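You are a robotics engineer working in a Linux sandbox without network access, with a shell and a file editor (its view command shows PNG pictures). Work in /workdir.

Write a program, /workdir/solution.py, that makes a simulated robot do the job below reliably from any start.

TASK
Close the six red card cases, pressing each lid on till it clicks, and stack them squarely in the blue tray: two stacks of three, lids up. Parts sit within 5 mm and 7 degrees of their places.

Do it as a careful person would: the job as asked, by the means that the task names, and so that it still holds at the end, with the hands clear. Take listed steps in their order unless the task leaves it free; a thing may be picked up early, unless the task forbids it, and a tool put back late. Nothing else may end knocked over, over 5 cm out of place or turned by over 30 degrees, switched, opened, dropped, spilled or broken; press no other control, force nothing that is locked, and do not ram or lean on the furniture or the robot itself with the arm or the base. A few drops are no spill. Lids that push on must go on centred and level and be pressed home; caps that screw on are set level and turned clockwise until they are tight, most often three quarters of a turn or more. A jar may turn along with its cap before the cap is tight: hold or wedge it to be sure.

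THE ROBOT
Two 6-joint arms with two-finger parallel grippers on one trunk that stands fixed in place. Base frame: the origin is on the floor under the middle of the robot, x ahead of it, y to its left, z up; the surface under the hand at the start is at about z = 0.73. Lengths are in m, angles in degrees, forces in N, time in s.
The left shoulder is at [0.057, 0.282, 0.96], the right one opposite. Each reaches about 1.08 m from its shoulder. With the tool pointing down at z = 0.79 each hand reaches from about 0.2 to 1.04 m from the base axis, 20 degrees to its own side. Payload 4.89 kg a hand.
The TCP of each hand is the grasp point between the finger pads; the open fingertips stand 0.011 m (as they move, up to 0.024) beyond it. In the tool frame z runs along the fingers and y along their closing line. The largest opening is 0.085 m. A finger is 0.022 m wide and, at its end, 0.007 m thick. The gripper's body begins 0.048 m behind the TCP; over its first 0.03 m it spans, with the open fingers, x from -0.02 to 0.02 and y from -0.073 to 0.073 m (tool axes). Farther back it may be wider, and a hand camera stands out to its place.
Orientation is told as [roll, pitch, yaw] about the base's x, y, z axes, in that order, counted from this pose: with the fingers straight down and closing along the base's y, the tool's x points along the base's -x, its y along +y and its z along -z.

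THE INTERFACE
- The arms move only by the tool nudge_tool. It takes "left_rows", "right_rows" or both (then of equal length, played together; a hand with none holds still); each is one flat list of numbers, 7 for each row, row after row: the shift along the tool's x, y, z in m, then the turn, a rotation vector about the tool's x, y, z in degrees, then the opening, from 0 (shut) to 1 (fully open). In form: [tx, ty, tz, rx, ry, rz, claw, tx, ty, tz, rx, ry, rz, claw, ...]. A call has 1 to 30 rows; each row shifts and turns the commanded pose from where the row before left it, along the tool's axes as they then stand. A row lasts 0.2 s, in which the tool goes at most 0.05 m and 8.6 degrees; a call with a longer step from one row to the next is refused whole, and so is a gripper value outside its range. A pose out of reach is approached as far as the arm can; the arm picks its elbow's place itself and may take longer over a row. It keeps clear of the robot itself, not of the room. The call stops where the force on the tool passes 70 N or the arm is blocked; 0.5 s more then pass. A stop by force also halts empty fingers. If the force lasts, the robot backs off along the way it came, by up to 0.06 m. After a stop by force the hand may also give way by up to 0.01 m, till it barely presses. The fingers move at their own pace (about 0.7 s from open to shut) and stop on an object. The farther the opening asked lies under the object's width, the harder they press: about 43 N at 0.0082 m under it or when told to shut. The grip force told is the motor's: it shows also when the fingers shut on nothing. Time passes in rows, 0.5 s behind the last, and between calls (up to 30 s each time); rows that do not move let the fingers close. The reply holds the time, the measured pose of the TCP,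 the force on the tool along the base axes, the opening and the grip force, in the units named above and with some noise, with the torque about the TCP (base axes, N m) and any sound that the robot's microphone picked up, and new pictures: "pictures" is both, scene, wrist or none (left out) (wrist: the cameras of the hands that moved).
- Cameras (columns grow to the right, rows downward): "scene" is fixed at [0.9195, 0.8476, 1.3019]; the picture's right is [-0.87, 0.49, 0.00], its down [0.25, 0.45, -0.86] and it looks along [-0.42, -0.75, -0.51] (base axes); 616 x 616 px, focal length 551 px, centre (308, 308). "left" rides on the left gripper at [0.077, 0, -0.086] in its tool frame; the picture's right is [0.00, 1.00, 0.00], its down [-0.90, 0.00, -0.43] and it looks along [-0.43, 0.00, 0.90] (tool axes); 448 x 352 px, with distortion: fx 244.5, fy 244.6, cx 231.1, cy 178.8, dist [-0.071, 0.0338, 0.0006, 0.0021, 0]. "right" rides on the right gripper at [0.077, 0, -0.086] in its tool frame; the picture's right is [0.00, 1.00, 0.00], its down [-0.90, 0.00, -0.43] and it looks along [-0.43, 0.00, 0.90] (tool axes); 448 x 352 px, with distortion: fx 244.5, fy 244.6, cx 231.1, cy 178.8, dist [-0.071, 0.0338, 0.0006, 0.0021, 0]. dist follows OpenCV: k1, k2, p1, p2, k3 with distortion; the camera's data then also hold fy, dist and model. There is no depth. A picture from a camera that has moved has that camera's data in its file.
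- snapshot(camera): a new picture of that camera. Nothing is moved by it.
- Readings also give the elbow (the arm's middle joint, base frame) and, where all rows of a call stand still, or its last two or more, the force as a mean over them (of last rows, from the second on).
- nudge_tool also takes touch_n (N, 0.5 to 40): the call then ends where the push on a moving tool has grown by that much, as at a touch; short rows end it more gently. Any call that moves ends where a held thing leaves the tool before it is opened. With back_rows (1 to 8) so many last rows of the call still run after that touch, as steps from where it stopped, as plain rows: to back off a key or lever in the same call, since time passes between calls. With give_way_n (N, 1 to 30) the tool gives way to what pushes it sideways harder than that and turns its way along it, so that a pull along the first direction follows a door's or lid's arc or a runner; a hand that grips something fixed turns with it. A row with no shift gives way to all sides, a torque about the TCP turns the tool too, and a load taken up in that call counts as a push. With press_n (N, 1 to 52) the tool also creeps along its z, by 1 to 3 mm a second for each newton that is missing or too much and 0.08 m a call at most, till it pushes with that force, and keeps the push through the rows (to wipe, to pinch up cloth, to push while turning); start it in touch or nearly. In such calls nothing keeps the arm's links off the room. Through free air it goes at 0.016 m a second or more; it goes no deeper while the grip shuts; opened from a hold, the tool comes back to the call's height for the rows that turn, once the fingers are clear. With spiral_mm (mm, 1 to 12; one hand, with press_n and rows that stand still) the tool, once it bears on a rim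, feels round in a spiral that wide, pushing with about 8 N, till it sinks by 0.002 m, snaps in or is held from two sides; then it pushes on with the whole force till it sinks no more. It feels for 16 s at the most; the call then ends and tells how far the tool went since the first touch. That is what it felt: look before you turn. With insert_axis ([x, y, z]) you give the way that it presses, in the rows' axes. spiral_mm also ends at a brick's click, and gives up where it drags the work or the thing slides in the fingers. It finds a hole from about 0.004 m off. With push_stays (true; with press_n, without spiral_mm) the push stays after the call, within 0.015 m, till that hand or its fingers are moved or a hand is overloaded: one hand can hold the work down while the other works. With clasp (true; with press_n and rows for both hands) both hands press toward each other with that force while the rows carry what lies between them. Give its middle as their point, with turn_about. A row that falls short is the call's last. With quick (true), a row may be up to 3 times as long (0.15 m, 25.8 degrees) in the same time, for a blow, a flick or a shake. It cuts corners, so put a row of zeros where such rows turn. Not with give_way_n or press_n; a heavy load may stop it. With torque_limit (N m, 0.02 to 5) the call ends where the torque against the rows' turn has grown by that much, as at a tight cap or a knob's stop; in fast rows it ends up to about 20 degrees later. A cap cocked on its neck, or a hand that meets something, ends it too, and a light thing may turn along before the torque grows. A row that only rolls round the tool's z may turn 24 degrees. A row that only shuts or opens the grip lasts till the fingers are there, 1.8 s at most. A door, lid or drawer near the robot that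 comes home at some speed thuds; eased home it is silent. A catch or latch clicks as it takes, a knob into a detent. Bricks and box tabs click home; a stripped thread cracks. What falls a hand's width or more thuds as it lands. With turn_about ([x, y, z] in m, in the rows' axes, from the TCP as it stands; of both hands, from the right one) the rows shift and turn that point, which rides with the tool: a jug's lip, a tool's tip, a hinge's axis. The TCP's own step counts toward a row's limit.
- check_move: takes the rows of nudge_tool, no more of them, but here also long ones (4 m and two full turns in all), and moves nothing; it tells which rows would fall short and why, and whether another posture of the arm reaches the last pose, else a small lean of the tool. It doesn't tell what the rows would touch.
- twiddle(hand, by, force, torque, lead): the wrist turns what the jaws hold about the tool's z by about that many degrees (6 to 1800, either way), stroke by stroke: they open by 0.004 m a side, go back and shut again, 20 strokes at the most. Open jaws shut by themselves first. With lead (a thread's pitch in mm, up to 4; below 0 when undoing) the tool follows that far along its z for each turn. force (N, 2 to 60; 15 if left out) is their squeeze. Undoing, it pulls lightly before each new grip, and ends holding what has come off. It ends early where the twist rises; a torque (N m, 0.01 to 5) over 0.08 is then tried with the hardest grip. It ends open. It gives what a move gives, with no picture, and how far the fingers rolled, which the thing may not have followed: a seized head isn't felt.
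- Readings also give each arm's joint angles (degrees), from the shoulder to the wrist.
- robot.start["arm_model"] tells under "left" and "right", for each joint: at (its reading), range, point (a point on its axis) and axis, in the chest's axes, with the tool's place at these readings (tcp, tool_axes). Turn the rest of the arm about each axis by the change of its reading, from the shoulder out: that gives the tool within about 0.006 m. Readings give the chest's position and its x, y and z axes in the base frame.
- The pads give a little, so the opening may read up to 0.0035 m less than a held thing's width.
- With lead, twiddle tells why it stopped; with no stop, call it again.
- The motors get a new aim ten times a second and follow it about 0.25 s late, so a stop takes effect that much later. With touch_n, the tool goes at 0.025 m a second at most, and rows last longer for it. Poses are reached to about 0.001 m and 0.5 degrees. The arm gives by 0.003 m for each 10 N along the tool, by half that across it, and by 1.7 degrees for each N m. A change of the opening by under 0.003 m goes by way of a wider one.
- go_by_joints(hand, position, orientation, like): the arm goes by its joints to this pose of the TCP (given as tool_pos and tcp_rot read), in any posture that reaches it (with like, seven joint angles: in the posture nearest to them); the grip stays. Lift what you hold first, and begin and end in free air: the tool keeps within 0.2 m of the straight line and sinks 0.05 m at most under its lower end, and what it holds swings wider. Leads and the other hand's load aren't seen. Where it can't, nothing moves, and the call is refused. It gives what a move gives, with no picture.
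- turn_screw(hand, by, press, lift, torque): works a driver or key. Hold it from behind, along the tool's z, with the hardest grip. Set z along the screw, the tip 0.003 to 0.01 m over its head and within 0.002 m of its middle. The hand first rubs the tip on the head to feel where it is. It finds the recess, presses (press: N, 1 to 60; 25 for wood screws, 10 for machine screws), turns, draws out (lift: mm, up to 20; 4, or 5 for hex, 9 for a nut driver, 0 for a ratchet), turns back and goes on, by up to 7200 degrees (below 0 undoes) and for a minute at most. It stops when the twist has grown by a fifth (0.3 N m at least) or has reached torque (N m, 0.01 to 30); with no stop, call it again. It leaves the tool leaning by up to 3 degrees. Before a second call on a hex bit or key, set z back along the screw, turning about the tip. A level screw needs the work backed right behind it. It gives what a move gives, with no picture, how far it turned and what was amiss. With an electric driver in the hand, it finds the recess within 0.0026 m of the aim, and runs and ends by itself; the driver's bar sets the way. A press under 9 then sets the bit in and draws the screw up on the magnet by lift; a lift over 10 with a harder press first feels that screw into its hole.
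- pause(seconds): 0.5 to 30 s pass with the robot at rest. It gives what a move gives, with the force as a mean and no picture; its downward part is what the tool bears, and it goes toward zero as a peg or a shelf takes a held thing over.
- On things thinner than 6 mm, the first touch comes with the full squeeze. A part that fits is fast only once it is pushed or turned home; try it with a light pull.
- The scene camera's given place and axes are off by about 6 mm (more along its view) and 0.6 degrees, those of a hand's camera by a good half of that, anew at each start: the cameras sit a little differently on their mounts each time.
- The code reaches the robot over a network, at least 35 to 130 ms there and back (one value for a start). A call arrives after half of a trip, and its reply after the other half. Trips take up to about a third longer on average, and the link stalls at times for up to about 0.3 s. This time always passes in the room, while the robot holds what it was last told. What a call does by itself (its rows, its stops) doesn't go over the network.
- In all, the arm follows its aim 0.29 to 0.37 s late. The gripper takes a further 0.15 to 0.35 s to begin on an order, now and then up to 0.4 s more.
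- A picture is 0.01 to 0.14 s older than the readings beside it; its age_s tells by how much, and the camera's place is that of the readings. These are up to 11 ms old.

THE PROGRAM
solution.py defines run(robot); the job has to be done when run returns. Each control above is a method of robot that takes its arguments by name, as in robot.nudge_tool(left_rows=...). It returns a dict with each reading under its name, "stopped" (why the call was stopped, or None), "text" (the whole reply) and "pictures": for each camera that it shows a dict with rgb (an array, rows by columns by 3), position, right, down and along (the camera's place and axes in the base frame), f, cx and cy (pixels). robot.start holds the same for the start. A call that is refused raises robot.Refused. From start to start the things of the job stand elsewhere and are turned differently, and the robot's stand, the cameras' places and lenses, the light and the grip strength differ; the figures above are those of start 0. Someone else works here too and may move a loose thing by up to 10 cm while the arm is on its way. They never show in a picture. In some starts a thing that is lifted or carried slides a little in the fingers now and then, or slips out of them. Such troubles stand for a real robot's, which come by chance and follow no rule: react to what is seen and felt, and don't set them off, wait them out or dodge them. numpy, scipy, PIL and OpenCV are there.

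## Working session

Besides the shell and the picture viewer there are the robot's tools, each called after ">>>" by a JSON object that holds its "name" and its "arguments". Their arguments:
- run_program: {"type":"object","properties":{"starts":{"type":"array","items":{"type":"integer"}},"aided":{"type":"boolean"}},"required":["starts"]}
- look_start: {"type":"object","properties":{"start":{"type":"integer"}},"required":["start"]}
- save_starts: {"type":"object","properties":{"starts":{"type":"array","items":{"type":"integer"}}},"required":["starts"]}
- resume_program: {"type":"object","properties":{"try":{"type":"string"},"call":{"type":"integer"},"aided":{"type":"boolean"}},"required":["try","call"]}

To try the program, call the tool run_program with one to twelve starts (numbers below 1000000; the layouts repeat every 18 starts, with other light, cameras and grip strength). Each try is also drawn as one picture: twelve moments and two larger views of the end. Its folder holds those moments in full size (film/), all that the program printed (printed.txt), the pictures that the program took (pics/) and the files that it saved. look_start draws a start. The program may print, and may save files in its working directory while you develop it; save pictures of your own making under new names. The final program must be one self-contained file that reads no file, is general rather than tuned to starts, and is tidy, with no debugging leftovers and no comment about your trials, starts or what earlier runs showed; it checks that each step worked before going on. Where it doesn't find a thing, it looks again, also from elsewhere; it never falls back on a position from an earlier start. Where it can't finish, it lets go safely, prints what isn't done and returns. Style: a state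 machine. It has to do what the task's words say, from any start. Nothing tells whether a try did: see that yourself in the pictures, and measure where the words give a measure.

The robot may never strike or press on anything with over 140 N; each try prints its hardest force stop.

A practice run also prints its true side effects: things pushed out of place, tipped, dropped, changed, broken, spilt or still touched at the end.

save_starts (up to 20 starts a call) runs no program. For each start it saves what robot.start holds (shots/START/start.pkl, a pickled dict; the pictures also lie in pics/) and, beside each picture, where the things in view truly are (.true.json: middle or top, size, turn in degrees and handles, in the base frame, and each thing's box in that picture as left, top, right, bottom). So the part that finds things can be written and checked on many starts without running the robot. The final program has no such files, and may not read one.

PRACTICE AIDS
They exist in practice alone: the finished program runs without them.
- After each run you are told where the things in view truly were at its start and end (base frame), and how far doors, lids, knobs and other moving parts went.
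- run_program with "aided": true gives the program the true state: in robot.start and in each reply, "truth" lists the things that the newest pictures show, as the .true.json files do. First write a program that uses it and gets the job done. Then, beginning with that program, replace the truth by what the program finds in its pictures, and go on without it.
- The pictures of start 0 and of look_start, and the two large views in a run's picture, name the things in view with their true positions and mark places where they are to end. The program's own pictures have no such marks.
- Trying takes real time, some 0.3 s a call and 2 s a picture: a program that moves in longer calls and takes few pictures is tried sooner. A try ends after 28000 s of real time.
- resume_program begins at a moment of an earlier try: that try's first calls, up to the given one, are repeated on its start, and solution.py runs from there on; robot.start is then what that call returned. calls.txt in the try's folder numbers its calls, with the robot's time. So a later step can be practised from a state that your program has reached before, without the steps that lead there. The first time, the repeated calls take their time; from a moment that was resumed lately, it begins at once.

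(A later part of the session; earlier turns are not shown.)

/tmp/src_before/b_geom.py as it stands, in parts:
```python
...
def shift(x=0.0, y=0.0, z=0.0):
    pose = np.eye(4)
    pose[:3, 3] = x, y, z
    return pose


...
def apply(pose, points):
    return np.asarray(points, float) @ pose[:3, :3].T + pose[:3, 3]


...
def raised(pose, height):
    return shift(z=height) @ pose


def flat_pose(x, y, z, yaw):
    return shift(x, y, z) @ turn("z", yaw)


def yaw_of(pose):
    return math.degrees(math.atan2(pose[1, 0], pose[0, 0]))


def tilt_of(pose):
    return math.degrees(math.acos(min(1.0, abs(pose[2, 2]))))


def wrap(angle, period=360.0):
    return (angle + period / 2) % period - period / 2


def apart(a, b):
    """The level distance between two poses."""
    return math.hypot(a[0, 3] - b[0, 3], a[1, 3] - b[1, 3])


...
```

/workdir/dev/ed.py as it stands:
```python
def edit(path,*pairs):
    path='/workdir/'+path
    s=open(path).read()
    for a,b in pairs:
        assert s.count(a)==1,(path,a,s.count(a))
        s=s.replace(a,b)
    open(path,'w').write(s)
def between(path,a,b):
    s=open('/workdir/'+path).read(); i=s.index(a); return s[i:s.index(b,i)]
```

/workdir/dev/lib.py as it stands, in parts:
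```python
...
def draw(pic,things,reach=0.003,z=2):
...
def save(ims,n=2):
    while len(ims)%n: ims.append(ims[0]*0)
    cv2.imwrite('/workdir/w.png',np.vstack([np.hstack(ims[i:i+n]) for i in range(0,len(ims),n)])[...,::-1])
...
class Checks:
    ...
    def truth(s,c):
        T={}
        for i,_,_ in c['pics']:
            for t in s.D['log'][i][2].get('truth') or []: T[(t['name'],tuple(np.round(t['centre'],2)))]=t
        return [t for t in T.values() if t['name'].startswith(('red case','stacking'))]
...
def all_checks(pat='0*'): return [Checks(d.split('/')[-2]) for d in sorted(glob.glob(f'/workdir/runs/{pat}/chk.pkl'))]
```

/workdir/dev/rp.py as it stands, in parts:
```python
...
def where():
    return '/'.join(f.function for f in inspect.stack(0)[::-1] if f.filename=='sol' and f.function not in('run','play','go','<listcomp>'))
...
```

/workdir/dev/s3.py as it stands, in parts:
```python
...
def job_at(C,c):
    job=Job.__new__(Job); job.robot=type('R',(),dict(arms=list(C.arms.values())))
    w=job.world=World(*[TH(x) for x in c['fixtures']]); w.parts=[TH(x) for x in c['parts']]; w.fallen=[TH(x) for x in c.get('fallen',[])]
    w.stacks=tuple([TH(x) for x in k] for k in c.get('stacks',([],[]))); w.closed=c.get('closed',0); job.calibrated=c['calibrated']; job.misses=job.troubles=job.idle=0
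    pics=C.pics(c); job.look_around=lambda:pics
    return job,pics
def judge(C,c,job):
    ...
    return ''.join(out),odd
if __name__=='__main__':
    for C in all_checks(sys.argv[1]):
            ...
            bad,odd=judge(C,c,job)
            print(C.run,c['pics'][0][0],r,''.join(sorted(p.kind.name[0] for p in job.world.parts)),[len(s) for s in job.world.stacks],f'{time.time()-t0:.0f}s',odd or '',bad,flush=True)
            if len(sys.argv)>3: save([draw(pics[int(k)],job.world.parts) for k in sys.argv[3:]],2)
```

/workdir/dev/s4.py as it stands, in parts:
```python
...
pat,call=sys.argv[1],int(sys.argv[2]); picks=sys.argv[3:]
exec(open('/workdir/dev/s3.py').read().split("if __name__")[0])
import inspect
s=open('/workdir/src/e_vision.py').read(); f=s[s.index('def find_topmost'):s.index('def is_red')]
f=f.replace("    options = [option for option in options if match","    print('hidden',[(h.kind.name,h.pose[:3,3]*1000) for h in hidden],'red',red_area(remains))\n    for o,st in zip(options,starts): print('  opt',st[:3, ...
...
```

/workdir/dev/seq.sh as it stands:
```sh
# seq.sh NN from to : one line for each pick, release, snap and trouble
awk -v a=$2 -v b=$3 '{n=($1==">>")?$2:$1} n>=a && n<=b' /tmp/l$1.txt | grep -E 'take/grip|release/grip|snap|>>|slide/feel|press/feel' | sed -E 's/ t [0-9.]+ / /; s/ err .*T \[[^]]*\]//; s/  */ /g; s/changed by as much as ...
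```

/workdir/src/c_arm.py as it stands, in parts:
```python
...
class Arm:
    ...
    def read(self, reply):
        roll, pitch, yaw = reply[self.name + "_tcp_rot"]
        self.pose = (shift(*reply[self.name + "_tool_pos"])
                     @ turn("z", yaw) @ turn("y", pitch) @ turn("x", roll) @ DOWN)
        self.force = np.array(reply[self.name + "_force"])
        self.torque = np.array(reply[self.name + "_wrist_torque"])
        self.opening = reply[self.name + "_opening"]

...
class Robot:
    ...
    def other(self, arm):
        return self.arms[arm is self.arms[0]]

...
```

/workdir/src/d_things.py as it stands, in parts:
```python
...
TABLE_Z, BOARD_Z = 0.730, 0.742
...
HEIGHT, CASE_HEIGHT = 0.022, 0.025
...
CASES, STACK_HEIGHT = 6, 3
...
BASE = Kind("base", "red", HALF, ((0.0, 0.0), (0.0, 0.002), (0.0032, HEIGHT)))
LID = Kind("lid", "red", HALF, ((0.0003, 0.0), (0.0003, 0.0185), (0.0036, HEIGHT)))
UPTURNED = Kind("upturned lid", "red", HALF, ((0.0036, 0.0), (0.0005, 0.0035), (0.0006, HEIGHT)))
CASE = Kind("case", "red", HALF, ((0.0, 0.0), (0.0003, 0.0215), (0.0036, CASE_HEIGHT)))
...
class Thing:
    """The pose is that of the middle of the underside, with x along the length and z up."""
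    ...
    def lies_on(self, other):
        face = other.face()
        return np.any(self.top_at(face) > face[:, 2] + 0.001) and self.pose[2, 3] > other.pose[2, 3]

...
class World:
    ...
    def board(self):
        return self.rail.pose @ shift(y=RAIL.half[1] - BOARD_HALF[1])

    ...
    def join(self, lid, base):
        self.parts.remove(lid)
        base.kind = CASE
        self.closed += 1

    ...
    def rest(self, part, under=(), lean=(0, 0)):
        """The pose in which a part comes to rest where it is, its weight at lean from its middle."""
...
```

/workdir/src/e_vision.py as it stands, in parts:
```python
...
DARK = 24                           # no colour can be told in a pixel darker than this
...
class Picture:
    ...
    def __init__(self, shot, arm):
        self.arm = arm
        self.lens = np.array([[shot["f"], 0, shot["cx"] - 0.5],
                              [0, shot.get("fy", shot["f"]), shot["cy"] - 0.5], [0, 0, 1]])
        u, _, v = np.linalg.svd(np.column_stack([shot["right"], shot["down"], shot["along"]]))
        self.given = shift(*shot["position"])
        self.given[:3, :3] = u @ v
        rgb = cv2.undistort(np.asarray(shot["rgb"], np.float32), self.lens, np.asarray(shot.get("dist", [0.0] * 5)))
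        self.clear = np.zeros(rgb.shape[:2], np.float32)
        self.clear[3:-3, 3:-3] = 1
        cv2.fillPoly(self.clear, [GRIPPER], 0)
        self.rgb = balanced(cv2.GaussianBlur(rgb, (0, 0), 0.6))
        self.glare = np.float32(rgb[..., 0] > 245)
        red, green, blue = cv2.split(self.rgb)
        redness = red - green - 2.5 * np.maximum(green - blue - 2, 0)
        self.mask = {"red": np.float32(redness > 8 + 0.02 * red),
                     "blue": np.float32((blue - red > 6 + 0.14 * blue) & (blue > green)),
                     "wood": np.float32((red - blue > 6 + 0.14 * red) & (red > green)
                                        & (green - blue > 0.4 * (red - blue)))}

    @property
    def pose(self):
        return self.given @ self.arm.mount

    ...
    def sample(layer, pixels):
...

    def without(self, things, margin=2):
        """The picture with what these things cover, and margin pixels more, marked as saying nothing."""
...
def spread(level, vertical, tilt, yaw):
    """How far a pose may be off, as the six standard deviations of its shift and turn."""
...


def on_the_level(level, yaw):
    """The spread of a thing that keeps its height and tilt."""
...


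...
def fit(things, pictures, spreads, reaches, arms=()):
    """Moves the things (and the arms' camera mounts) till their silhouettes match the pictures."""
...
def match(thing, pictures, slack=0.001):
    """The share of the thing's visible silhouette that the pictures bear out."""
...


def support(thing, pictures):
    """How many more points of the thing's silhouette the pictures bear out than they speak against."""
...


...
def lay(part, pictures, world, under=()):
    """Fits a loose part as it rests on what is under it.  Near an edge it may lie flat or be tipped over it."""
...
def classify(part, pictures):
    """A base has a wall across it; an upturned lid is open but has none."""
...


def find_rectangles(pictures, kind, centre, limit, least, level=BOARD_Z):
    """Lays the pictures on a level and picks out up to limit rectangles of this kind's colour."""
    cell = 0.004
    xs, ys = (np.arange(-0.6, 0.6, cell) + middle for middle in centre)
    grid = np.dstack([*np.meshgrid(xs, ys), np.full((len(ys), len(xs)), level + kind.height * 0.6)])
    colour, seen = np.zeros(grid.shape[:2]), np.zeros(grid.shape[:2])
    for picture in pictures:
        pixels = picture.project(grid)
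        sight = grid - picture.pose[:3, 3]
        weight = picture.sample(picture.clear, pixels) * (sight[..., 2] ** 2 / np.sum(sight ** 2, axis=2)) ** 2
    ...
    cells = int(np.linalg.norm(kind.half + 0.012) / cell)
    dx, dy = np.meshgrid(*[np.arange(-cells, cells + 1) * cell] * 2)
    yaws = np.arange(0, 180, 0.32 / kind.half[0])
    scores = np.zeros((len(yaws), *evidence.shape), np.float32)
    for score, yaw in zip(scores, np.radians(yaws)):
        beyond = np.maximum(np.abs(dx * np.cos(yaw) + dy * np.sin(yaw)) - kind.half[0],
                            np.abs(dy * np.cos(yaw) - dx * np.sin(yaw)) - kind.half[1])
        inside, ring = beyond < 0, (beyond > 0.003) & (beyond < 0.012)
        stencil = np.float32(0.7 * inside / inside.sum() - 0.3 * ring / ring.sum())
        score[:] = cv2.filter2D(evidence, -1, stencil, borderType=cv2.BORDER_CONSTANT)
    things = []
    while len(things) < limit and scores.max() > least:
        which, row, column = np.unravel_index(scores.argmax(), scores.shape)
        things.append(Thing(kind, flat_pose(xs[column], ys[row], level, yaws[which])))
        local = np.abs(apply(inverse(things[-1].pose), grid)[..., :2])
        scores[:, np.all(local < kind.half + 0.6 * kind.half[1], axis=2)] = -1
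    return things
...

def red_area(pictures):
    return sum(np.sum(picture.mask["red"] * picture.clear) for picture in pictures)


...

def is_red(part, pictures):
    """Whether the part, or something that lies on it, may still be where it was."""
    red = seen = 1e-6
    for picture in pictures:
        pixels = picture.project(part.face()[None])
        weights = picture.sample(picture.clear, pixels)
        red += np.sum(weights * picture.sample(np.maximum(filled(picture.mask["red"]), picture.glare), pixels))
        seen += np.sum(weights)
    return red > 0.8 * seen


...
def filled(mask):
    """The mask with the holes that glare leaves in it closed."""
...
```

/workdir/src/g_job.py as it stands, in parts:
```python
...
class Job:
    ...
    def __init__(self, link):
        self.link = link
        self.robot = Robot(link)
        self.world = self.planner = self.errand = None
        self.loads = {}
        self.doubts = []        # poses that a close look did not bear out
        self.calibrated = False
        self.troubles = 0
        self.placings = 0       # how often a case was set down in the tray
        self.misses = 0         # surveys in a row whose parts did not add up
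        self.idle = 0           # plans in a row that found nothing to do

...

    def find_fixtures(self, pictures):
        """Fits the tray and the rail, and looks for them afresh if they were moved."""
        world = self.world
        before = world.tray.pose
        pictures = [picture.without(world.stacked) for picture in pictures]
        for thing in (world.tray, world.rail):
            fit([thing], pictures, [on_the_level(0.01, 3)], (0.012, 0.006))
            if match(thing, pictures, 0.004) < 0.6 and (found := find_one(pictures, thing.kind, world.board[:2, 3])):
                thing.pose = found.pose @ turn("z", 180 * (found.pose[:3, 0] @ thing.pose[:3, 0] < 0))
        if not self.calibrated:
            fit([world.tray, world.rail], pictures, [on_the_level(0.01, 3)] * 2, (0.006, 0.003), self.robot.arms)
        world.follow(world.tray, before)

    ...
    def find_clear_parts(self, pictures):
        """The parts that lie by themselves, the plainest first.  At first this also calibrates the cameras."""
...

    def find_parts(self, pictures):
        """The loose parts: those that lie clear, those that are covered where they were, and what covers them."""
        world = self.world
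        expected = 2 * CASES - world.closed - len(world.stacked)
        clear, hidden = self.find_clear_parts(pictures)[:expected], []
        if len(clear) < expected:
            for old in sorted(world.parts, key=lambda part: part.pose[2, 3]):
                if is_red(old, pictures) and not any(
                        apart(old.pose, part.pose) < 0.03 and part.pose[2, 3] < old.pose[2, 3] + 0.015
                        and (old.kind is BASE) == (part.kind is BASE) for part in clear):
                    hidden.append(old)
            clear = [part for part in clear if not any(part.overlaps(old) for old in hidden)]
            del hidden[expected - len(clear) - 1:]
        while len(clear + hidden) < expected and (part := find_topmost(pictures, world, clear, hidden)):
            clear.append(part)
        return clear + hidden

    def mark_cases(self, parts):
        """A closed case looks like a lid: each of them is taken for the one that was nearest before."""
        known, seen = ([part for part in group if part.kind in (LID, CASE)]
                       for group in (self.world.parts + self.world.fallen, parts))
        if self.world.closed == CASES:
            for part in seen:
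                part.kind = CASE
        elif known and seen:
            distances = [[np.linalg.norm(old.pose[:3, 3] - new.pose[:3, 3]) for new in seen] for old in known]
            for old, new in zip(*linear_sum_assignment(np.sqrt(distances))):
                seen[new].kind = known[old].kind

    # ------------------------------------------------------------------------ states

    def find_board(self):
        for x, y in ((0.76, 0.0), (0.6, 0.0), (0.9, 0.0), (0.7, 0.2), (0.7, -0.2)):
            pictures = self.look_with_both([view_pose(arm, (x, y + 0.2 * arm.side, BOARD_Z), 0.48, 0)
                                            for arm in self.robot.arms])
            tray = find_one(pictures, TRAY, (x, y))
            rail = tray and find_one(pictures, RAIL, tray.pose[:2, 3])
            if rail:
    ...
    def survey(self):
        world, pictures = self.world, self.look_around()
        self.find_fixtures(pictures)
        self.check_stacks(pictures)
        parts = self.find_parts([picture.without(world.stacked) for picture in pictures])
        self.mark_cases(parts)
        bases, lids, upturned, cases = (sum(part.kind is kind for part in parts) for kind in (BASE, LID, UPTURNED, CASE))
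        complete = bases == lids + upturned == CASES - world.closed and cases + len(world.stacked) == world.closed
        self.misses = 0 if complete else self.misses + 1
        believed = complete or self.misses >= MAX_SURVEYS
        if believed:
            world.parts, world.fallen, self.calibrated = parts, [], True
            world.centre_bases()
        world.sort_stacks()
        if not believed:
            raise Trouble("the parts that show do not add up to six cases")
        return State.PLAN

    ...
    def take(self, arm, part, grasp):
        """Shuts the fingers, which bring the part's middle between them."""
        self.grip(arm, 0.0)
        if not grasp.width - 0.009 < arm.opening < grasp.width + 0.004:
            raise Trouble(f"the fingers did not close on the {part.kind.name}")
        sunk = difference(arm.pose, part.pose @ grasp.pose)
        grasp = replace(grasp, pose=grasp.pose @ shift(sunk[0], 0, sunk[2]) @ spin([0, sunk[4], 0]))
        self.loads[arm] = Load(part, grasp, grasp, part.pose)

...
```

```bash
cd /workdir; export OMP_NUM_THREADS=1; cp -r src /tmp/src_018; python3 - <<'EOF'
exec(open('dev/ed.py').read())
edit('src/e_vision.py',
(between('src/e_vision.py','def red_area','def is_red'),
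'''def gain(part, pictures):
    """How many more red pixels than others the part would cover."""
    return sum(np.sum(picture.redness * (picture.clear - picture.without([part], 0).clear)) for picture in pictures)


def refit(parts, pictures):
    """Fits each part on the level by those of its edges that the others leave free."""
    for part in parts:
        views = [picture.without([other for other in parts if other is not part]) for picture in pictures]
        fit([part], views, [on_the_level(0.005, 3)], (0.012, 0.006, 0.003))


def find_topmost(pictures, world, parts, hints):
    """The part that best explains the red that the others leave over.  It may lie on any of them."""
    remains = [picture.without(parts) for picture in pictures]
    rims = [picture.without(parts, margin=-5) for picture in pictures]
    for level in (BOARD_Z, BOARD_Z + HEIGHT, *(case.pose[2, 3] + CASE_HEIGHT for case in world.stacked)):
        hints = hints + find_rectangles(remains, LID, world.board[:2, 3], 2, 0.15, level)
    starts = [hint.pose for hint in hints] + [world.rest(Thing(LID, hint.pose), parts) for hint in hints]
    starts = sorted(starts, key=lambda start: -gain(Thing(LID, start), remains))[:6]
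    closed = [raised(part.pose, 0.005) for part in parts if part.kind is BASE and classify(part, pictures) is LID]
    options = []
    for start, views in itertools.product(starts + closed, (remains, rims)):
        option = Thing(LID, start)
        fit([option], views, [spread(0.01, 0.008, 8, 8)], (0.015, 0.01, 0.006, 0.003))
        if match(option, views) > 0.35 and (gain(option, remains) > 1500 or any(
                apart(option.pose, pose) < 0.01 for pose in closed)):
            options.append(option)
    if not options:
        return None
    best = max(options, key=lambda option: gain(option, remains) + support(option, rims))
    resting = Thing(LID, best.pose)
    lay(resting, remains, world, parts)
    return resting if gain(resting, remains) > gain(best, remains) - 300 else best


'''),
('''                                        & (green - blue > 0.4 * (red - blue)))}
''','''                                        & (green - blue > 0.4 * (red - blue)))}
        self.redness = np.where(filled(self.mask["red"]), 1, (self.glare - 1) * (self.rgb.max(axis=2) > DARK))
'''),
("red += np.sum(weights * picture.sample(np.maximum(filled(picture.mask[\"red\"]), picture.glare), pixels))",
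 "red += np.sum(weights * (picture.sample(picture.redness, pixels) >= 0))"))
edit('src/g_job.py',
(between('src/g_job.py','    def find_parts','    def mark_cases'),
'''    def find_parts(self, pictures):
        """The loose parts.  Where they lie on each other, the lowest are looked for where they were."""
        world = self.world
        expected = 2 * CASES - world.closed - len(world.stacked)
        clear = self.find_clear_parts(pictures)
        if len(clear) >= expected:
            return clear[:expected]
        parts = [Thing(old.kind, old.pose) for old in world.parts if not any(map(old.lies_on, world.parts))]
        refit(parts, pictures)
        parts = [part for part in parts if is_red(part, pictures)]
        parts += [part for part in clear if not any(map(part.overlaps, parts))]
        while len(parts) < expected and (part := find_topmost(pictures, world, parts, clear + world.parts + world.fallen)):
            parts.append(part)
        refit(parts, pictures)
        for part in parts:
            if not any(other.lies_on(part) for other in parts):
                part.kind = classify(part, pictures)
        return parts

'''))
EOF
cat > dev/s5.py <<'EOF'
# pile benchmark: every recorded survey with a deficit; modes: r = recorded state, t = true state with the top parts as fallen.  MODES PAT... [--call N pics...]
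import sys
args=sys.argv[1:]; call=None; picks=[]
if '--call' in args: k=args.index('--call'); call=int(args[k+1]); picks=args[k+2:]; args=args[:k]
exec(open('/workdir/dev/s3.py').read().split("if __name__")[0])
def true_state(C,c,job):
    T=[t for t in C.truth(c) if t['name'].startswith('red')]; w=job.world; rng=np.random.default_rng(c['pics'][0][0]); parts=[]; fallen=[]; closed=0
    lids=[t for t in T if 'lid' in t['name']]; bases=[t for t in T if 'base' in t['name']]; items=[]
    for b in bases:
        l=[l for l in lids if np.linalg.norm(np.array(l['centre'])-b['centre'])<.0045]
        if l: lids.remove(l[0]); items.append((CASE,b))
        else: items.append((BASE,b))
    for l in lids:
        if any(apart(shift(*l['centre']),s.pose)<.006 and abs(l['centre'][2]-.014-s.pose[2,3])<.004 for s in w.stacked): continue
        items.append((UPTURNED if l['tilt']>90 else LID,l))
    for kind,t in items:
        P=flat_pose(*t['centre'][:2],t['centre'][2]-.011,t['yaw'])
        if any(apart(P,s.pose)<.006 and abs(P[2,3]-s.pose[2,3])<.005 for s in w.stacked): continue
        if kind in(BASE,CASE) and t['tilt']>90: return False
        if t['centre'][2]>.7555: fallen.append(Thing(kind,flat_pose(*(P[:2,3]+rng.normal(0,.015,2)),.8,t['yaw']+rng.normal(0,8))))
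        else:
            old=[p for p in w.parts if apart(p.pose,P)<.004 and abs(wrap(t['tilt'],180))>1 and abs(tilt_of(p.pose)-abs(wrap(t['tilt'],180)))<3]
            parts.append(Thing(kind,old[0].pose if old else P@flat_pose(*rng.normal(0,.002,2),0,rng.normal(0,1))))
    w.parts,w.fallen=parts,fallen; w.closed=sum(p.kind is CASE for p in parts+fallen)+len(w.stacked)
    return bool(fallen) and len(parts+fallen)+w.closed+len(w.stacked)==12
n=bad_n=0
for C in sum([all_checks(p) for p in args[1:]],[]):
    for c in C.all:
        if c['what']!='find_fixtures' or not c['calibrated'] or call and c['pics'][0][0]!=call: continue
        for mode in args[0]:
            job,pics=job_at(C,c)
            if mode=='t' and not true_state(C,c,job): continue
            if mode=='r' and not call and not judge(C,c,job)[1]: continue
            t0=time.time(); seen=[]; mc=job.mark_cases; job.mark_cases=lambda parts:(seen.extend(parts),mc(parts))
            try: job.survey(); r='ok'
            except Trouble: r='MISS'; job.world.parts=seen
            bad,odd=judge(C,c,job); n+=1
            if bad or r!='ok' or call:
                bad_n+=1; print(C.run,c['pics'][0][0],mode,r,''.join(sorted(p.kind.name[0] for p in job.world.parts)),[len(s) for s in job.world.stacks],f'{time.time()-t0:.0f}s',odd or '',bad,flush=True)
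            if picks: save([draw(pics[int(k)],job.world.parts) for k in picks],2)
print(bad_n,'of',n)
EOF
(timeout 570 python3 dev/s5.py t 018_start124 018_start114 018_start109 018_start110 > /tmp/a.txt 2>&1 &  timeout 570 python3 dev/s5.py t 018_start119 018_start123 016_start107 016_start103 > /tmp/b.txt 2>&1; wait); cat /tmp/a.txt /tmp/b.txt
```

```text
0 of 24
018_start119 297 t MISS bbbbbbllllu [0, 0] 22s [('lid', [492, -292, 775], 0), ('lid', [629, -198, 775], 0)] 
     lid at [ 491.5 -292.2  753.0] e [-0.5 -2.2 -0.0] yaw 0 tilt 0/180
1 of 26
```

```bash
cd /workdir; export OMP_NUM_THREADS=1; cat > /tmp/dbg5.py <<'EOF'
import sys
src5=open('/workdir/dev/s5.py').read()
a,b=src5.split("n=bad_n=0")
exec(a)
s=open('/workdir/src/e_vision.py').read(); f=s[s.index('def find_topmost'):s.index('def is_red')]
f=f.replace("        if match(option, views) > 0.35","        print('  opt',start[:3,3]*1000,f'yaw {yaw_of(start):.0f} g0 {gain(Thing(LID,start),remains):.0f}',apply(option.pose,[0,0,.011])*1000,f'yaw {yaw_of(option.pose):.0f} tilt {tilt_of(option.pose):.0f} match {match(option,views):.2f} sup {support(option,rims):.0f} gain {gain(option,remains):.0f}')\n        if match(option, views) > 0.35",1)
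f=f.replace("    return resting if","    print(' best',apply(best.pose,[0,0,.011])*1000,gain(best,remains),'resting',apply(resting.pose,[0,0,.011])*1000,tilt_of(resting.pose),gain(resting,remains))\n    return resting if")
exec(f)
exec("n=bad_n=0"+b)
EOF
python3 /tmp/dbg5.py t 018_start119 --call 297 & (timeout 570 python3 dev/s5.py r 018_start124 018_start114 018_start123 > /tmp/a.txt 2>&1); wait; cat /tmp/a.txt
```

```text
  opt [ 627.3 -202.5  764.0] yaw 128 g0 7057 [ 628.8 -199.9  774.2] yaw 128 tilt 1 match 0.92 sup 294 gain 7742
  opt [ 627.3 -202.5  764.0] yaw 128 g0 7057 [ 628.6 -199.8  775.3] yaw 129 tilt 1 match 0.85 sup 294 gain 7763
  opt [ 627.3 -202.5  764.0] yaw 128 g0 7057 [ 628.8 -199.9  774.1] yaw 128 tilt 1 match 0.92 sup 294 gain 7742
  opt [ 627.3 -202.5  764.0] yaw 128 g0 7057 [ 628.6 -199.8  775.3] yaw 129 tilt 1 match 0.86 sup 305 gain 7770
  opt [ 655.3 -230.5  742.0] yaw 36 g0 613 [ 626.8 -233.1  767.5] yaw 40 tilt 10 match 0.37 sup -154 gain -2734
  opt [ 655.3 -230.5  742.0] yaw 36 g0 613 [ 652.5 -227.6  750.9] yaw 36 tilt 4 match 0.58 sup 69 gain 1670
  opt [ 631.9 -200.6  764.0] yaw -141 g0 35 [ 631.9 -200.6  775.0] yaw -141 tilt 0 match 0.03 sup -332 gain 35
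  opt [ 631.9 -200.6  764.0] yaw -141 g0 35 [ 631.2 -199.8  752.0] yaw -142 tilt 2 match 0.98 sup 351 gain 0
  opt [ 667.7   54.9  742.0] yaw 147 g0 0 [ 667.7   54.9  753.0] yaw 147 tilt 0 match 0.00 sup 811 gain 0
  opt [ 667.7   54.9  742.0] yaw 147 g0 0 [ 667.7   55.0  752.7] yaw 147 tilt 0 match 0.97 sup 811 gain 0
  opt [ 769.6  179.2  742.0] yaw 128 g0 0 [ 769.6  179.2  753.0] yaw 128 tilt 0 match 0.00 sup 738 gain 0
  opt [ 769.6  179.2  742.0] yaw 128 g0 0 [ 769.4  179.1  752.6] yaw 129 tilt 1 match 0.93 sup 769 gain 0
 best [ 628.6 -199.8  775.3] 7770.0 resting [ 628.7 -199.7  775.0] 0.0008693994269590427 7771.0
  opt [ 667.7   54.9  742.0] yaw 147 g0 0 [ 667.7   54.9  753.0] yaw 147 tilt 0 match 0.00 sup 811 gain 0
  opt [ 667.7   54.9  742.0] yaw 147 g0 0 [ 667.7   55.0  752.7] yaw 147 tilt 0 match 0.97 sup 811 gain 0
  opt [ 769.6  179.2  742.0] yaw 128 g0 0 [ 769.6  179.2  753.0] yaw 128 tilt 0 match 0.00 sup 738 gain 0
  opt [ 769.6  179.2  742.0] yaw 128 g0 0 [ 769.4  179.1  752.6] yaw 129 tilt 1 match 0.93 sup 769 gain 0
  opt [ 1004.9   221.5   742.0] yaw 42 g0 0 [ 1004.9   221.5   753.0] yaw 42 tilt 0 match 0.00 sup 1212 gain 0
  opt [ 1004.9   221.5   742.0] yaw 42 g0 0 [ 1004.7   221.7   752.5] yaw 42 tilt 1 match 0.99 sup 1215 gain 0
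  opt [ 1083.4   139.1   742.0] yaw 47 g0 0 [ 1083.4   139.1   753.0] yaw 47 tilt 0 match 0.00 sup 461 gain 0
  opt [ 1083.4   139.1   742.0] yaw 47 g0 0 [ 1083.8   138.8   755.7] yaw 46 tilt 1 match 0.99 sup 658 gain 0
  opt [ 891.9  108.9  742.0] yaw 47 g0 0 [ 891.9  108.9  753.0] yaw 47 tilt 0 match 0.00 sup 1076 gain 0
  opt [ 891.9  108.9  742.0] yaw 47 g0 0 [ 892.2  108.8  752.2] yaw 47 tilt 1 match 0.98 sup 1072 gain 0
  opt [ 970.5   26.2  742.0] yaw 43 g0 0 [ 970.5   26.2  753.0] yaw 43 tilt 0 match 0.00 sup 788 gain 0
  opt [ 970.5   26.2  742.0] yaw 43 g0 0 [ 970.1   26.2  753.0] yaw 44 tilt 2 match 0.98 sup 812 gain 0
018_start119 297 t MISS bbbbbbllllu [0, 0] 25s [('lid', [492, -292, 775], 0), ('lid', [629, -198, 775], 0)] 
     lid at [ 491.5 -292.2  753.0] e [-0.5 -2.2 -0.0] yaw 0 tilt 0/180
1 of 1
018_start124 286 r MISS bbccclllu [0, 0] 10s [('lid', [851, 367, 775], 0)] 
     lid at [ 851.9  386.6  757.0] e [  0.9  19.6 -18.0] yaw 7 tilt 21/0
     lid at [ 864.1  344.2  751.0] e [ 13.1 -22.8 -24.0] yaw 2 tilt 14/0
018_start124 341 r MISS bbccclllu [0, 0] 13s [('lid', [851, 367, 775], 0), ('lid', [759, 66, 775], 0)] 
     lid at [ 852.3  386.7  756.8] e [  1.3  19.7 -18.2] yaw 5 tilt 21/0
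     lid at [ 852.5  345.3  749.3] e [  1.5 -21.7 -25.7] yaw 0 tilt 7/0
018_start124 497 r MISS ccclu [1, 1] 12s [('base', [761, 68, 778], 0), ('lid', [845, 368, 775], 0), ('lid', [761, 68, 781], 0)] 
     upturned lid at [ 844.0  388.7  760.0] e [ -1.0  20.7 -15.0] yaw -1 tilt 21/0
     lid at [ 853.7  367.7  744.7] e [  8.7  -0.3 -30.3] yaw 90 tilt 9/0
018_start124 582 r MISS lu [2, 3] 7s [('lid', [845, 368, 775], 0)] 
     upturned lid at [ 844.0  387.6  760.0] e [ -1.0  19.6 -15.0] yaw -0 tilt 21/0
     lid at [ 853.6  367.7  745.2] e [  8.6  -0.3 -29.8] yaw 90 tilt 8/0
018_start124 603 r MISS ll [2, 3] 7s [('lid', [845, 368, 775], 0)] 
     lid at [ 845.6  386.8  759.4] e [  0.6  18.8 -15.6] yaw 4 tilt 21/0
     lid at [ 859.3  352.8  765.3] e [ 14.3 -15.2  -9.7] yaw 23 tilt 18/0
018_start124 624 r MISS ll [2, 3] 7s [('lid', [845, 368, 775], 0)] 
     lid at [ 874.3  344.7  750.2] e [ 29.3 -23.3 -24.8] yaw 1 tilt 3/0
     lid at [ 847.7  386.5  766.0] e [ 2.7 18.5 -9.0] yaw -1 tilt 14/0
6 of 25
```

```bash
cd /workdir; export OMP_NUM_THREADS=1; sed -i "s/^exec(f)/f=f.replace('    starts = [hint','    print(\"found\",[(h.pose[:3,3]*1000,round(yaw_of(h.pose))) for h in hints[-5:]])\\\\n    starts = [hint')\nexec(f)/" /tmp/dbg5.py; python3 /tmp/dbg5.py t 018_start119 --call 297 5 9 11 13 | grep -v opt; python3 -c "
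import cv2; im=cv2.imread('/workdir/w.png'); cv2.imwrite('/workdir/w.png',cv2.resize(im,None,fx=.7,fy=.7,interpolation=cv2.INTER_AREA))"
```

```text
found [(array([ 610.5, -172.2,  800.0]), -50), (array([ 655.3, -230.5,  742.0]), 36), (array([ 411.3, -210.5,  742.0]), 41), (array([ 627.3, -202.5,  764.0]), 128), (array([ 475.3, -278.5,  764.0]), 46)]
 best [ 628.6 -199.8  775.3] 7770.0 resting [ 628.7 -199.7  775.0] 0.0008693994269590427 7771.0
found [(array([ 610.5, -172.2,  800.0]), -50), (array([ 411.3, -210.5,  742.0]), 41), (array([ 767.3,  181.5,  742.0]), 128), (array([ 475.3, -278.5,  764.0]), 46), (array([ 411.3, -210.5,  764.0]), 41)]
018_start119 297 t MISS bbbbbbllllu [0, 0] 19s [('lid', [492, -292, 775], 0), ('lid', [629, -198, 775], 0)] 
     lid at [ 491.5 -292.2  753.0] e [-0.5 -2.2 -0.0] yaw 0 tilt 0/180Traceback (most recent call last):
  File "/tmp/dbg5.py", line 10, in <module>
    exec("n=bad_n=0"+b)
    ~~~~^^^^^^^^^^^^^^^
  File "<string>", line 15, in <module>
IndexError: list index out of range
```

View /workdir/w.png

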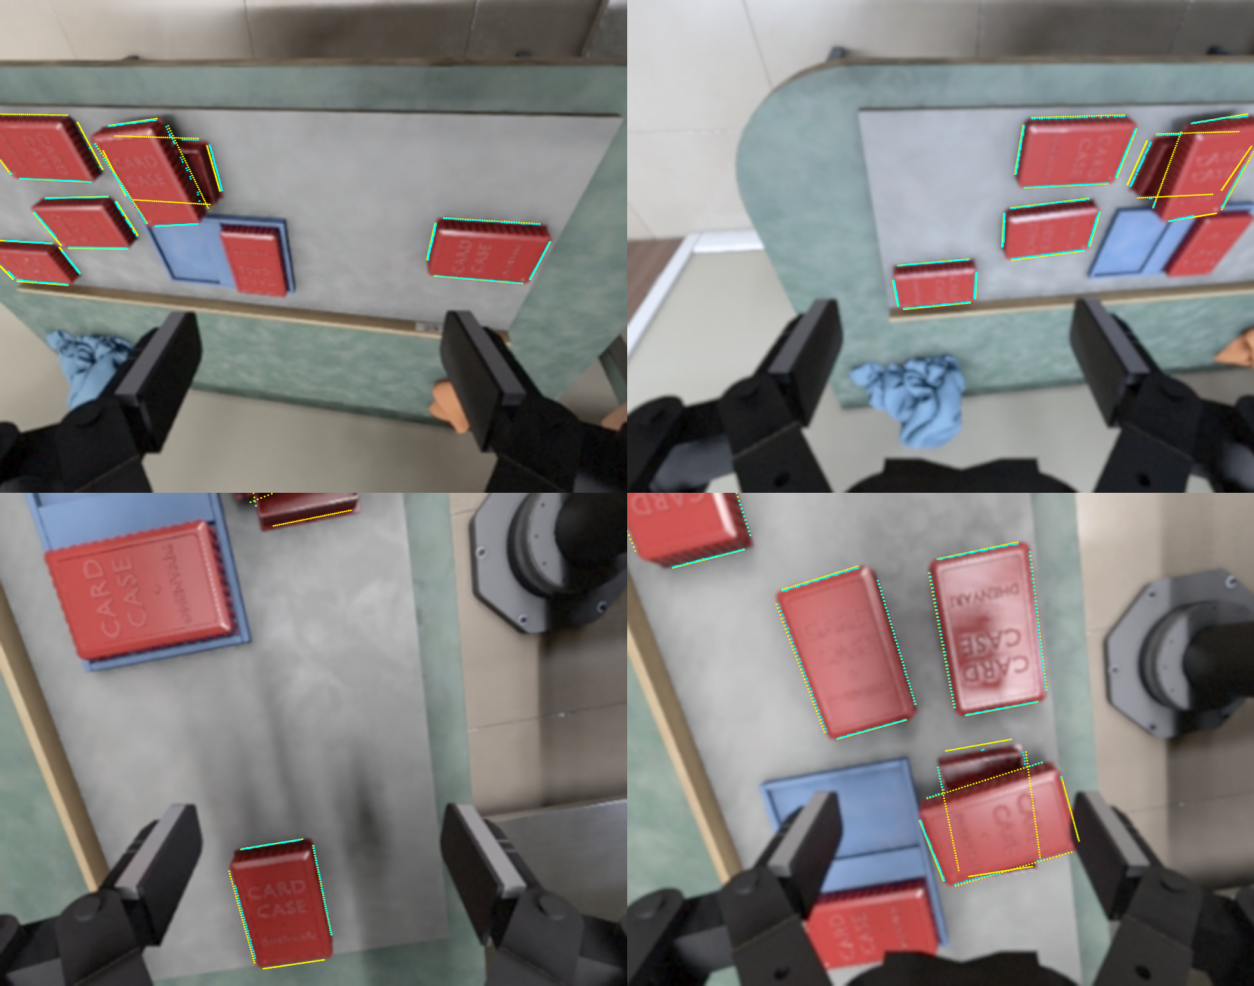

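```bash
cd /workdir; export OMP_NUM_THREADS=1; python3 - <<'EOF'
exec(open('dev/ed.py').read())
edit('src/e_vision.py',
('''def find_rectangles(pictures, kind, centre, limit, least, level=BOARD_Z):
    """Lays the pictures on a level and picks out up to limit rectangles of this kind's colour."""''',
'''def find_rectangles(pictures, kind, centre, limit, least, level=BOARD_Z, alone=0.3):
    """Lays the pictures on a level and picks out up to limit rectangles of this kind's colour.

    It counts with the weight alone that a rectangle has other colours around it."""'''),
("0.7 * inside / inside.sum() - 0.3 * ring / ring.sum()","(1 - alone) * inside / inside.sum() - alone * ring / ring.sum()"),
('''    for level in (BOARD_Z, BOARD_Z + HEIGHT, *(case.pose[2, 3] + CASE_HEIGHT for case in world.stacked)):
        hints = hints + find_rectangles(remains, LID, world.board[:2, 3], 2, 0.15, level)
''','''    hints = [hint for hint in hints if not any(apart(hint.pose, part.pose) < 0.01 and not hint.lies_on(part) for part in parts)]
    for level in {BOARD_Z, BOARD_Z + HEIGHT, *(round(case.pose[2, 3] + CASE_HEIGHT, 2) for case in world.stacked)}:
        hints += find_rectangles(remains, LID, world.board[:2, 3], 2, 0.05, level, alone=0)
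'''),
("remains))[:6]","remains))[:8]"))
edit('src/g_job.py',
('''        parts = [Thing(old.kind, old.pose) for old in world.parts if not any(map(old.lies_on, world.parts))]
''','''        parts = [Thing(old.kind, old.pose) for old in world.parts
                 if old.lies_flat or not self.misses and not any(map(old.lies_on, world.parts))]
'''),
('''        for part in parts:
            if not any(other.lies_on(part) for other in parts):
                part.kind = classify(part, pictures)
        return parts
''','''        covered = [part for part in parts if any(other.lies_on(part) for other in parts)]
        for part in parts:
            if part not in covered:
                part.kind = classify(part, pictures)
        for part in covered:
            bases = sum(other.kind is BASE for other in parts) - (CASES - world.closed)
            if len(parts) == expected and bases == (1 if part.kind is BASE else -1):
                part.kind = LID if part.kind is BASE else BASE      # the count tells what does not show
        return parts
'''),
(between('src/g_job.py','    def mark_cases','    # ------------------------------------------------------------------------ states'),
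'''    def mark_cases(self, parts):
        """A closed case looks like a lid: each of them is taken for the one that was nearest before.

        Returns the lids and cases that were not seen again."""
        known, seen = ([part for part in group if part.kind in (LID, CASE)]
                       for group in (self.world.parts + self.world.fallen, parts))
        distances = np.reshape([np.linalg.norm(old.pose[:3, 3] - new.pose[:3, 3]) for old in known for new in seen],
                               (len(known), len(seen)))
        olds, news = linear_sum_assignment(np.sqrt(distances))
        for old, new in zip(olds, news):
            seen[new].kind = known[old].kind
        if self.world.closed == CASES:
            for part in seen:
                part.kind = CASE
        return [old for index, old in enumerate(known) if index not in olds]

'''),
("        self.mark_cases(parts)\n","        unseen = self.mark_cases(parts)\n"),
("world.parts, world.fallen, self.calibrated = parts, [], True","world.parts, world.fallen, self.calibrated = parts, [] if complete else unseen, True"),
("        if not grasp.width - 0.009 < arm.opening < grasp.width + 0.004:\n",
 "        if not grasp.width - (0.009 if part.kind is BASE else 0.0035) < arm.opening < grasp.width + 0.004:\n"))
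EOF
sed -i 's/lambda parts:(seen.extend(parts),mc(parts))/lambda parts:(seen.extend(parts),mc(parts))[1]/' dev/s3.py dev/s4.py dev/s5.py
python3 - <<'EOF'
import re,glob,collections
# openings at every take
import subprocess
C=collections.Counter()
for f in glob.glob('/tmp/l*.txt'):
    for l in open(f):
        if 'take/grip' in l:
            m=re.search(r'T \[.*?\] ([0-9.]+)',l); C[round(float(m.group(1))*2000)/2]+=1
print(sorted(C.items()))
EOF
sh dev/seq.sh 119 300 900
```

```text
[(2.0, 12), (2.5, 1), (56.5, 1), (74.0, 8), (74.5, 37), (75.0, 3), (76.5, 1), (79.5, 30), (80.0, 444), (80.5, 32), (81.0, 1), (81.5, 1), (82.5, 1), (83.0, 1)]
321 pick/TAKE l 1 [ 631.2 -198.8 782.2] 0.0803 
328 move/put_down/put_down/REL l 1 [ 541.5 -113.1 759.6] 0.0851 
336 pick/TAKE l 1 [ 631.9 -198.7 760.2] 0.0745 
347 move/put_down/put_down/REL l 1 [878.5 259.5 766.6] 0.085 
353 pick/TAKE l 1 [850.4 232.3 763.2] 0.0743 
362 hand_over/TAKE r 1 [727.0 -45.2 863.1] 0.0793 
363 hand_over/release/grip l 1 [711.6 -18.8 898.5] 0.0851 
370 move/put_down/put_down/REL r 1 [ 651.6 -194.3 762.5] 0.0852 
379 pick/TAKE l 1 [ 444.8 -285.3 793.4] 0.0565 
 >> 379 PICK: the fingers did not close on the lid
 >> 404 PICK: the lid is not where it was
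431 pick/TAKE r 1 [ 518.7 -287.3 782.4] 0.0807 
445 close/push_home r 7 [ 411.5 -210.6 765.2] 0.08 heard: snap
447 close/push_home/REL r 1 [ 411.9 -210.4 765.2] 0.0853 
455 pick/TAKE r 1 [ 506.4 -282.7 773.3] 0.0027 
460 move/put_down/put_down/REL r 1 [ 512.5 -251.9 773.2] 0.0179 
466 pick/TAKE r 1 [ 648.7 -192.4 759.4] 0.0796 
 >> 488 CLOSE: practice perch
492 rec/put_down/REL r 1 [ 540.5 -114.3 786.4] 0.0853 
520 slide/feel r 11 [ 532.9 -267.8 772.1] 0.0853 
529 pick/TAKE l 1 [ 540.0 -115.3 787.6] 0.0796 
 >> 567 CLOSE: the base is not where it was
573 rec/put_down/REL l 1 [ 651.5 -194.0 766.9] 0.0849 
 >> 594 SURVEY: the parts that show do not add up to six cases
 >> 614 SURVEY: the parts that show do not add up to six cases
640 pick/TAKE r 1 [ 576.3 -249.1 762.0] 0.08 
649 hand_over/TAKE l 1 [720.9 -37.8 864.3] 0.0802 
650 hand_over/release/grip r 1 [710.2 -56.8 900.0] 0.0853 
656 move/put_down/put_down/REL l 1 [ 519.8 -261.2 756.6] 0.0849 
663 pick/TAKE l 1 [770.1 179.6 760.0] 0.0744 
669 move/put_down/put_down/REL l 1 [765.1 144.9 762.5] 0.0851 
675 pick/TAKE l 1 [891.7 111.4 760.2] 0.0796 
689 close/push_home l 7 [766.4 147.3 763.3] 0.0796 heard: snap
691 close/push_home/REL l 1 [765.8 147.7 762.2] 0.0853 
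698 pick/TAKE l 1 [1044.1 95.8 773.1] 0.0018 
705 move/put_down/put_down/REL l 1 [861.8 78.3 773.0] 0.0179 
 >> 709 PICK: the upturned lid is not where it was
735 pick/TAKE l 1 [886.6 129.9 760.8] 0.08 
741 move/put_down/put_down/REL l 1 [879.0 258.3 761.0] 0.085 
748 pick/TAKE r 1 [839.3 216.8 762.3] 0.0799 
 >> 749 PICK: the upturned lid slipped out of the right hand
778 pick/TAKE r 1 [834.7 212.8 763.8] 0.0801 
790 hand_over/TAKE l 1 [726.1 -35.6 865.9] 0.08 
791 hand_over/release/grip r 1 [712.2 -58.7 899.7] 0.0854 
797 move/put_down/put_down/REL l 1 [875.2 94.1 758.2] 0.0853 
806 pick/TAKE l 1 [1004.7 221.3 767.1] 0.0742 
811 move/put_down/put_down/REL l 1 [925.9 238.8 767.0] 0.0854 
817 pick/TAKE l 1 [875.5 91.9 760.0] 0.0799 
830 close/push_home l 7 [926.5 239.5 762.9] 0.0799 heard: snap
832 close/push_home/REL l 1 [927.8 239.6 761.9] 0.0849 
840 pick/TAKE l 1 [ 552.7 -354.0 775.7] 0.002 
845 move/put_down/put_down/REL l 1 [849.1 118.9 775.6] 0.0181 
853 pick/TAKE r 1 [848.3 65.7 763.8] 0.0745 
861 hand_over/TAKE l 1 [725.8 -31.1 866.4] 0.0796 
862 hand_over/release/grip r 1 [710.1 -58.2 898.6] 0.0854 
869 move/put_down/put_down/REL l 1 [875.1 93.8 761.2] 0.0856 
876 pick/TAKE l 1 [ 538.5 -110.2 761.1] 0.0799 
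882 move/put_down/put_down/REL l 1 [582.2 -69.5 761.2] 0.085 
890 pick/TAKE l 1 [584.2 -68.4 762.6] 0.0802 
896 move/put_down/put_down/REL l 1 [525.2 -95.5 762.5] 0.0851 
```

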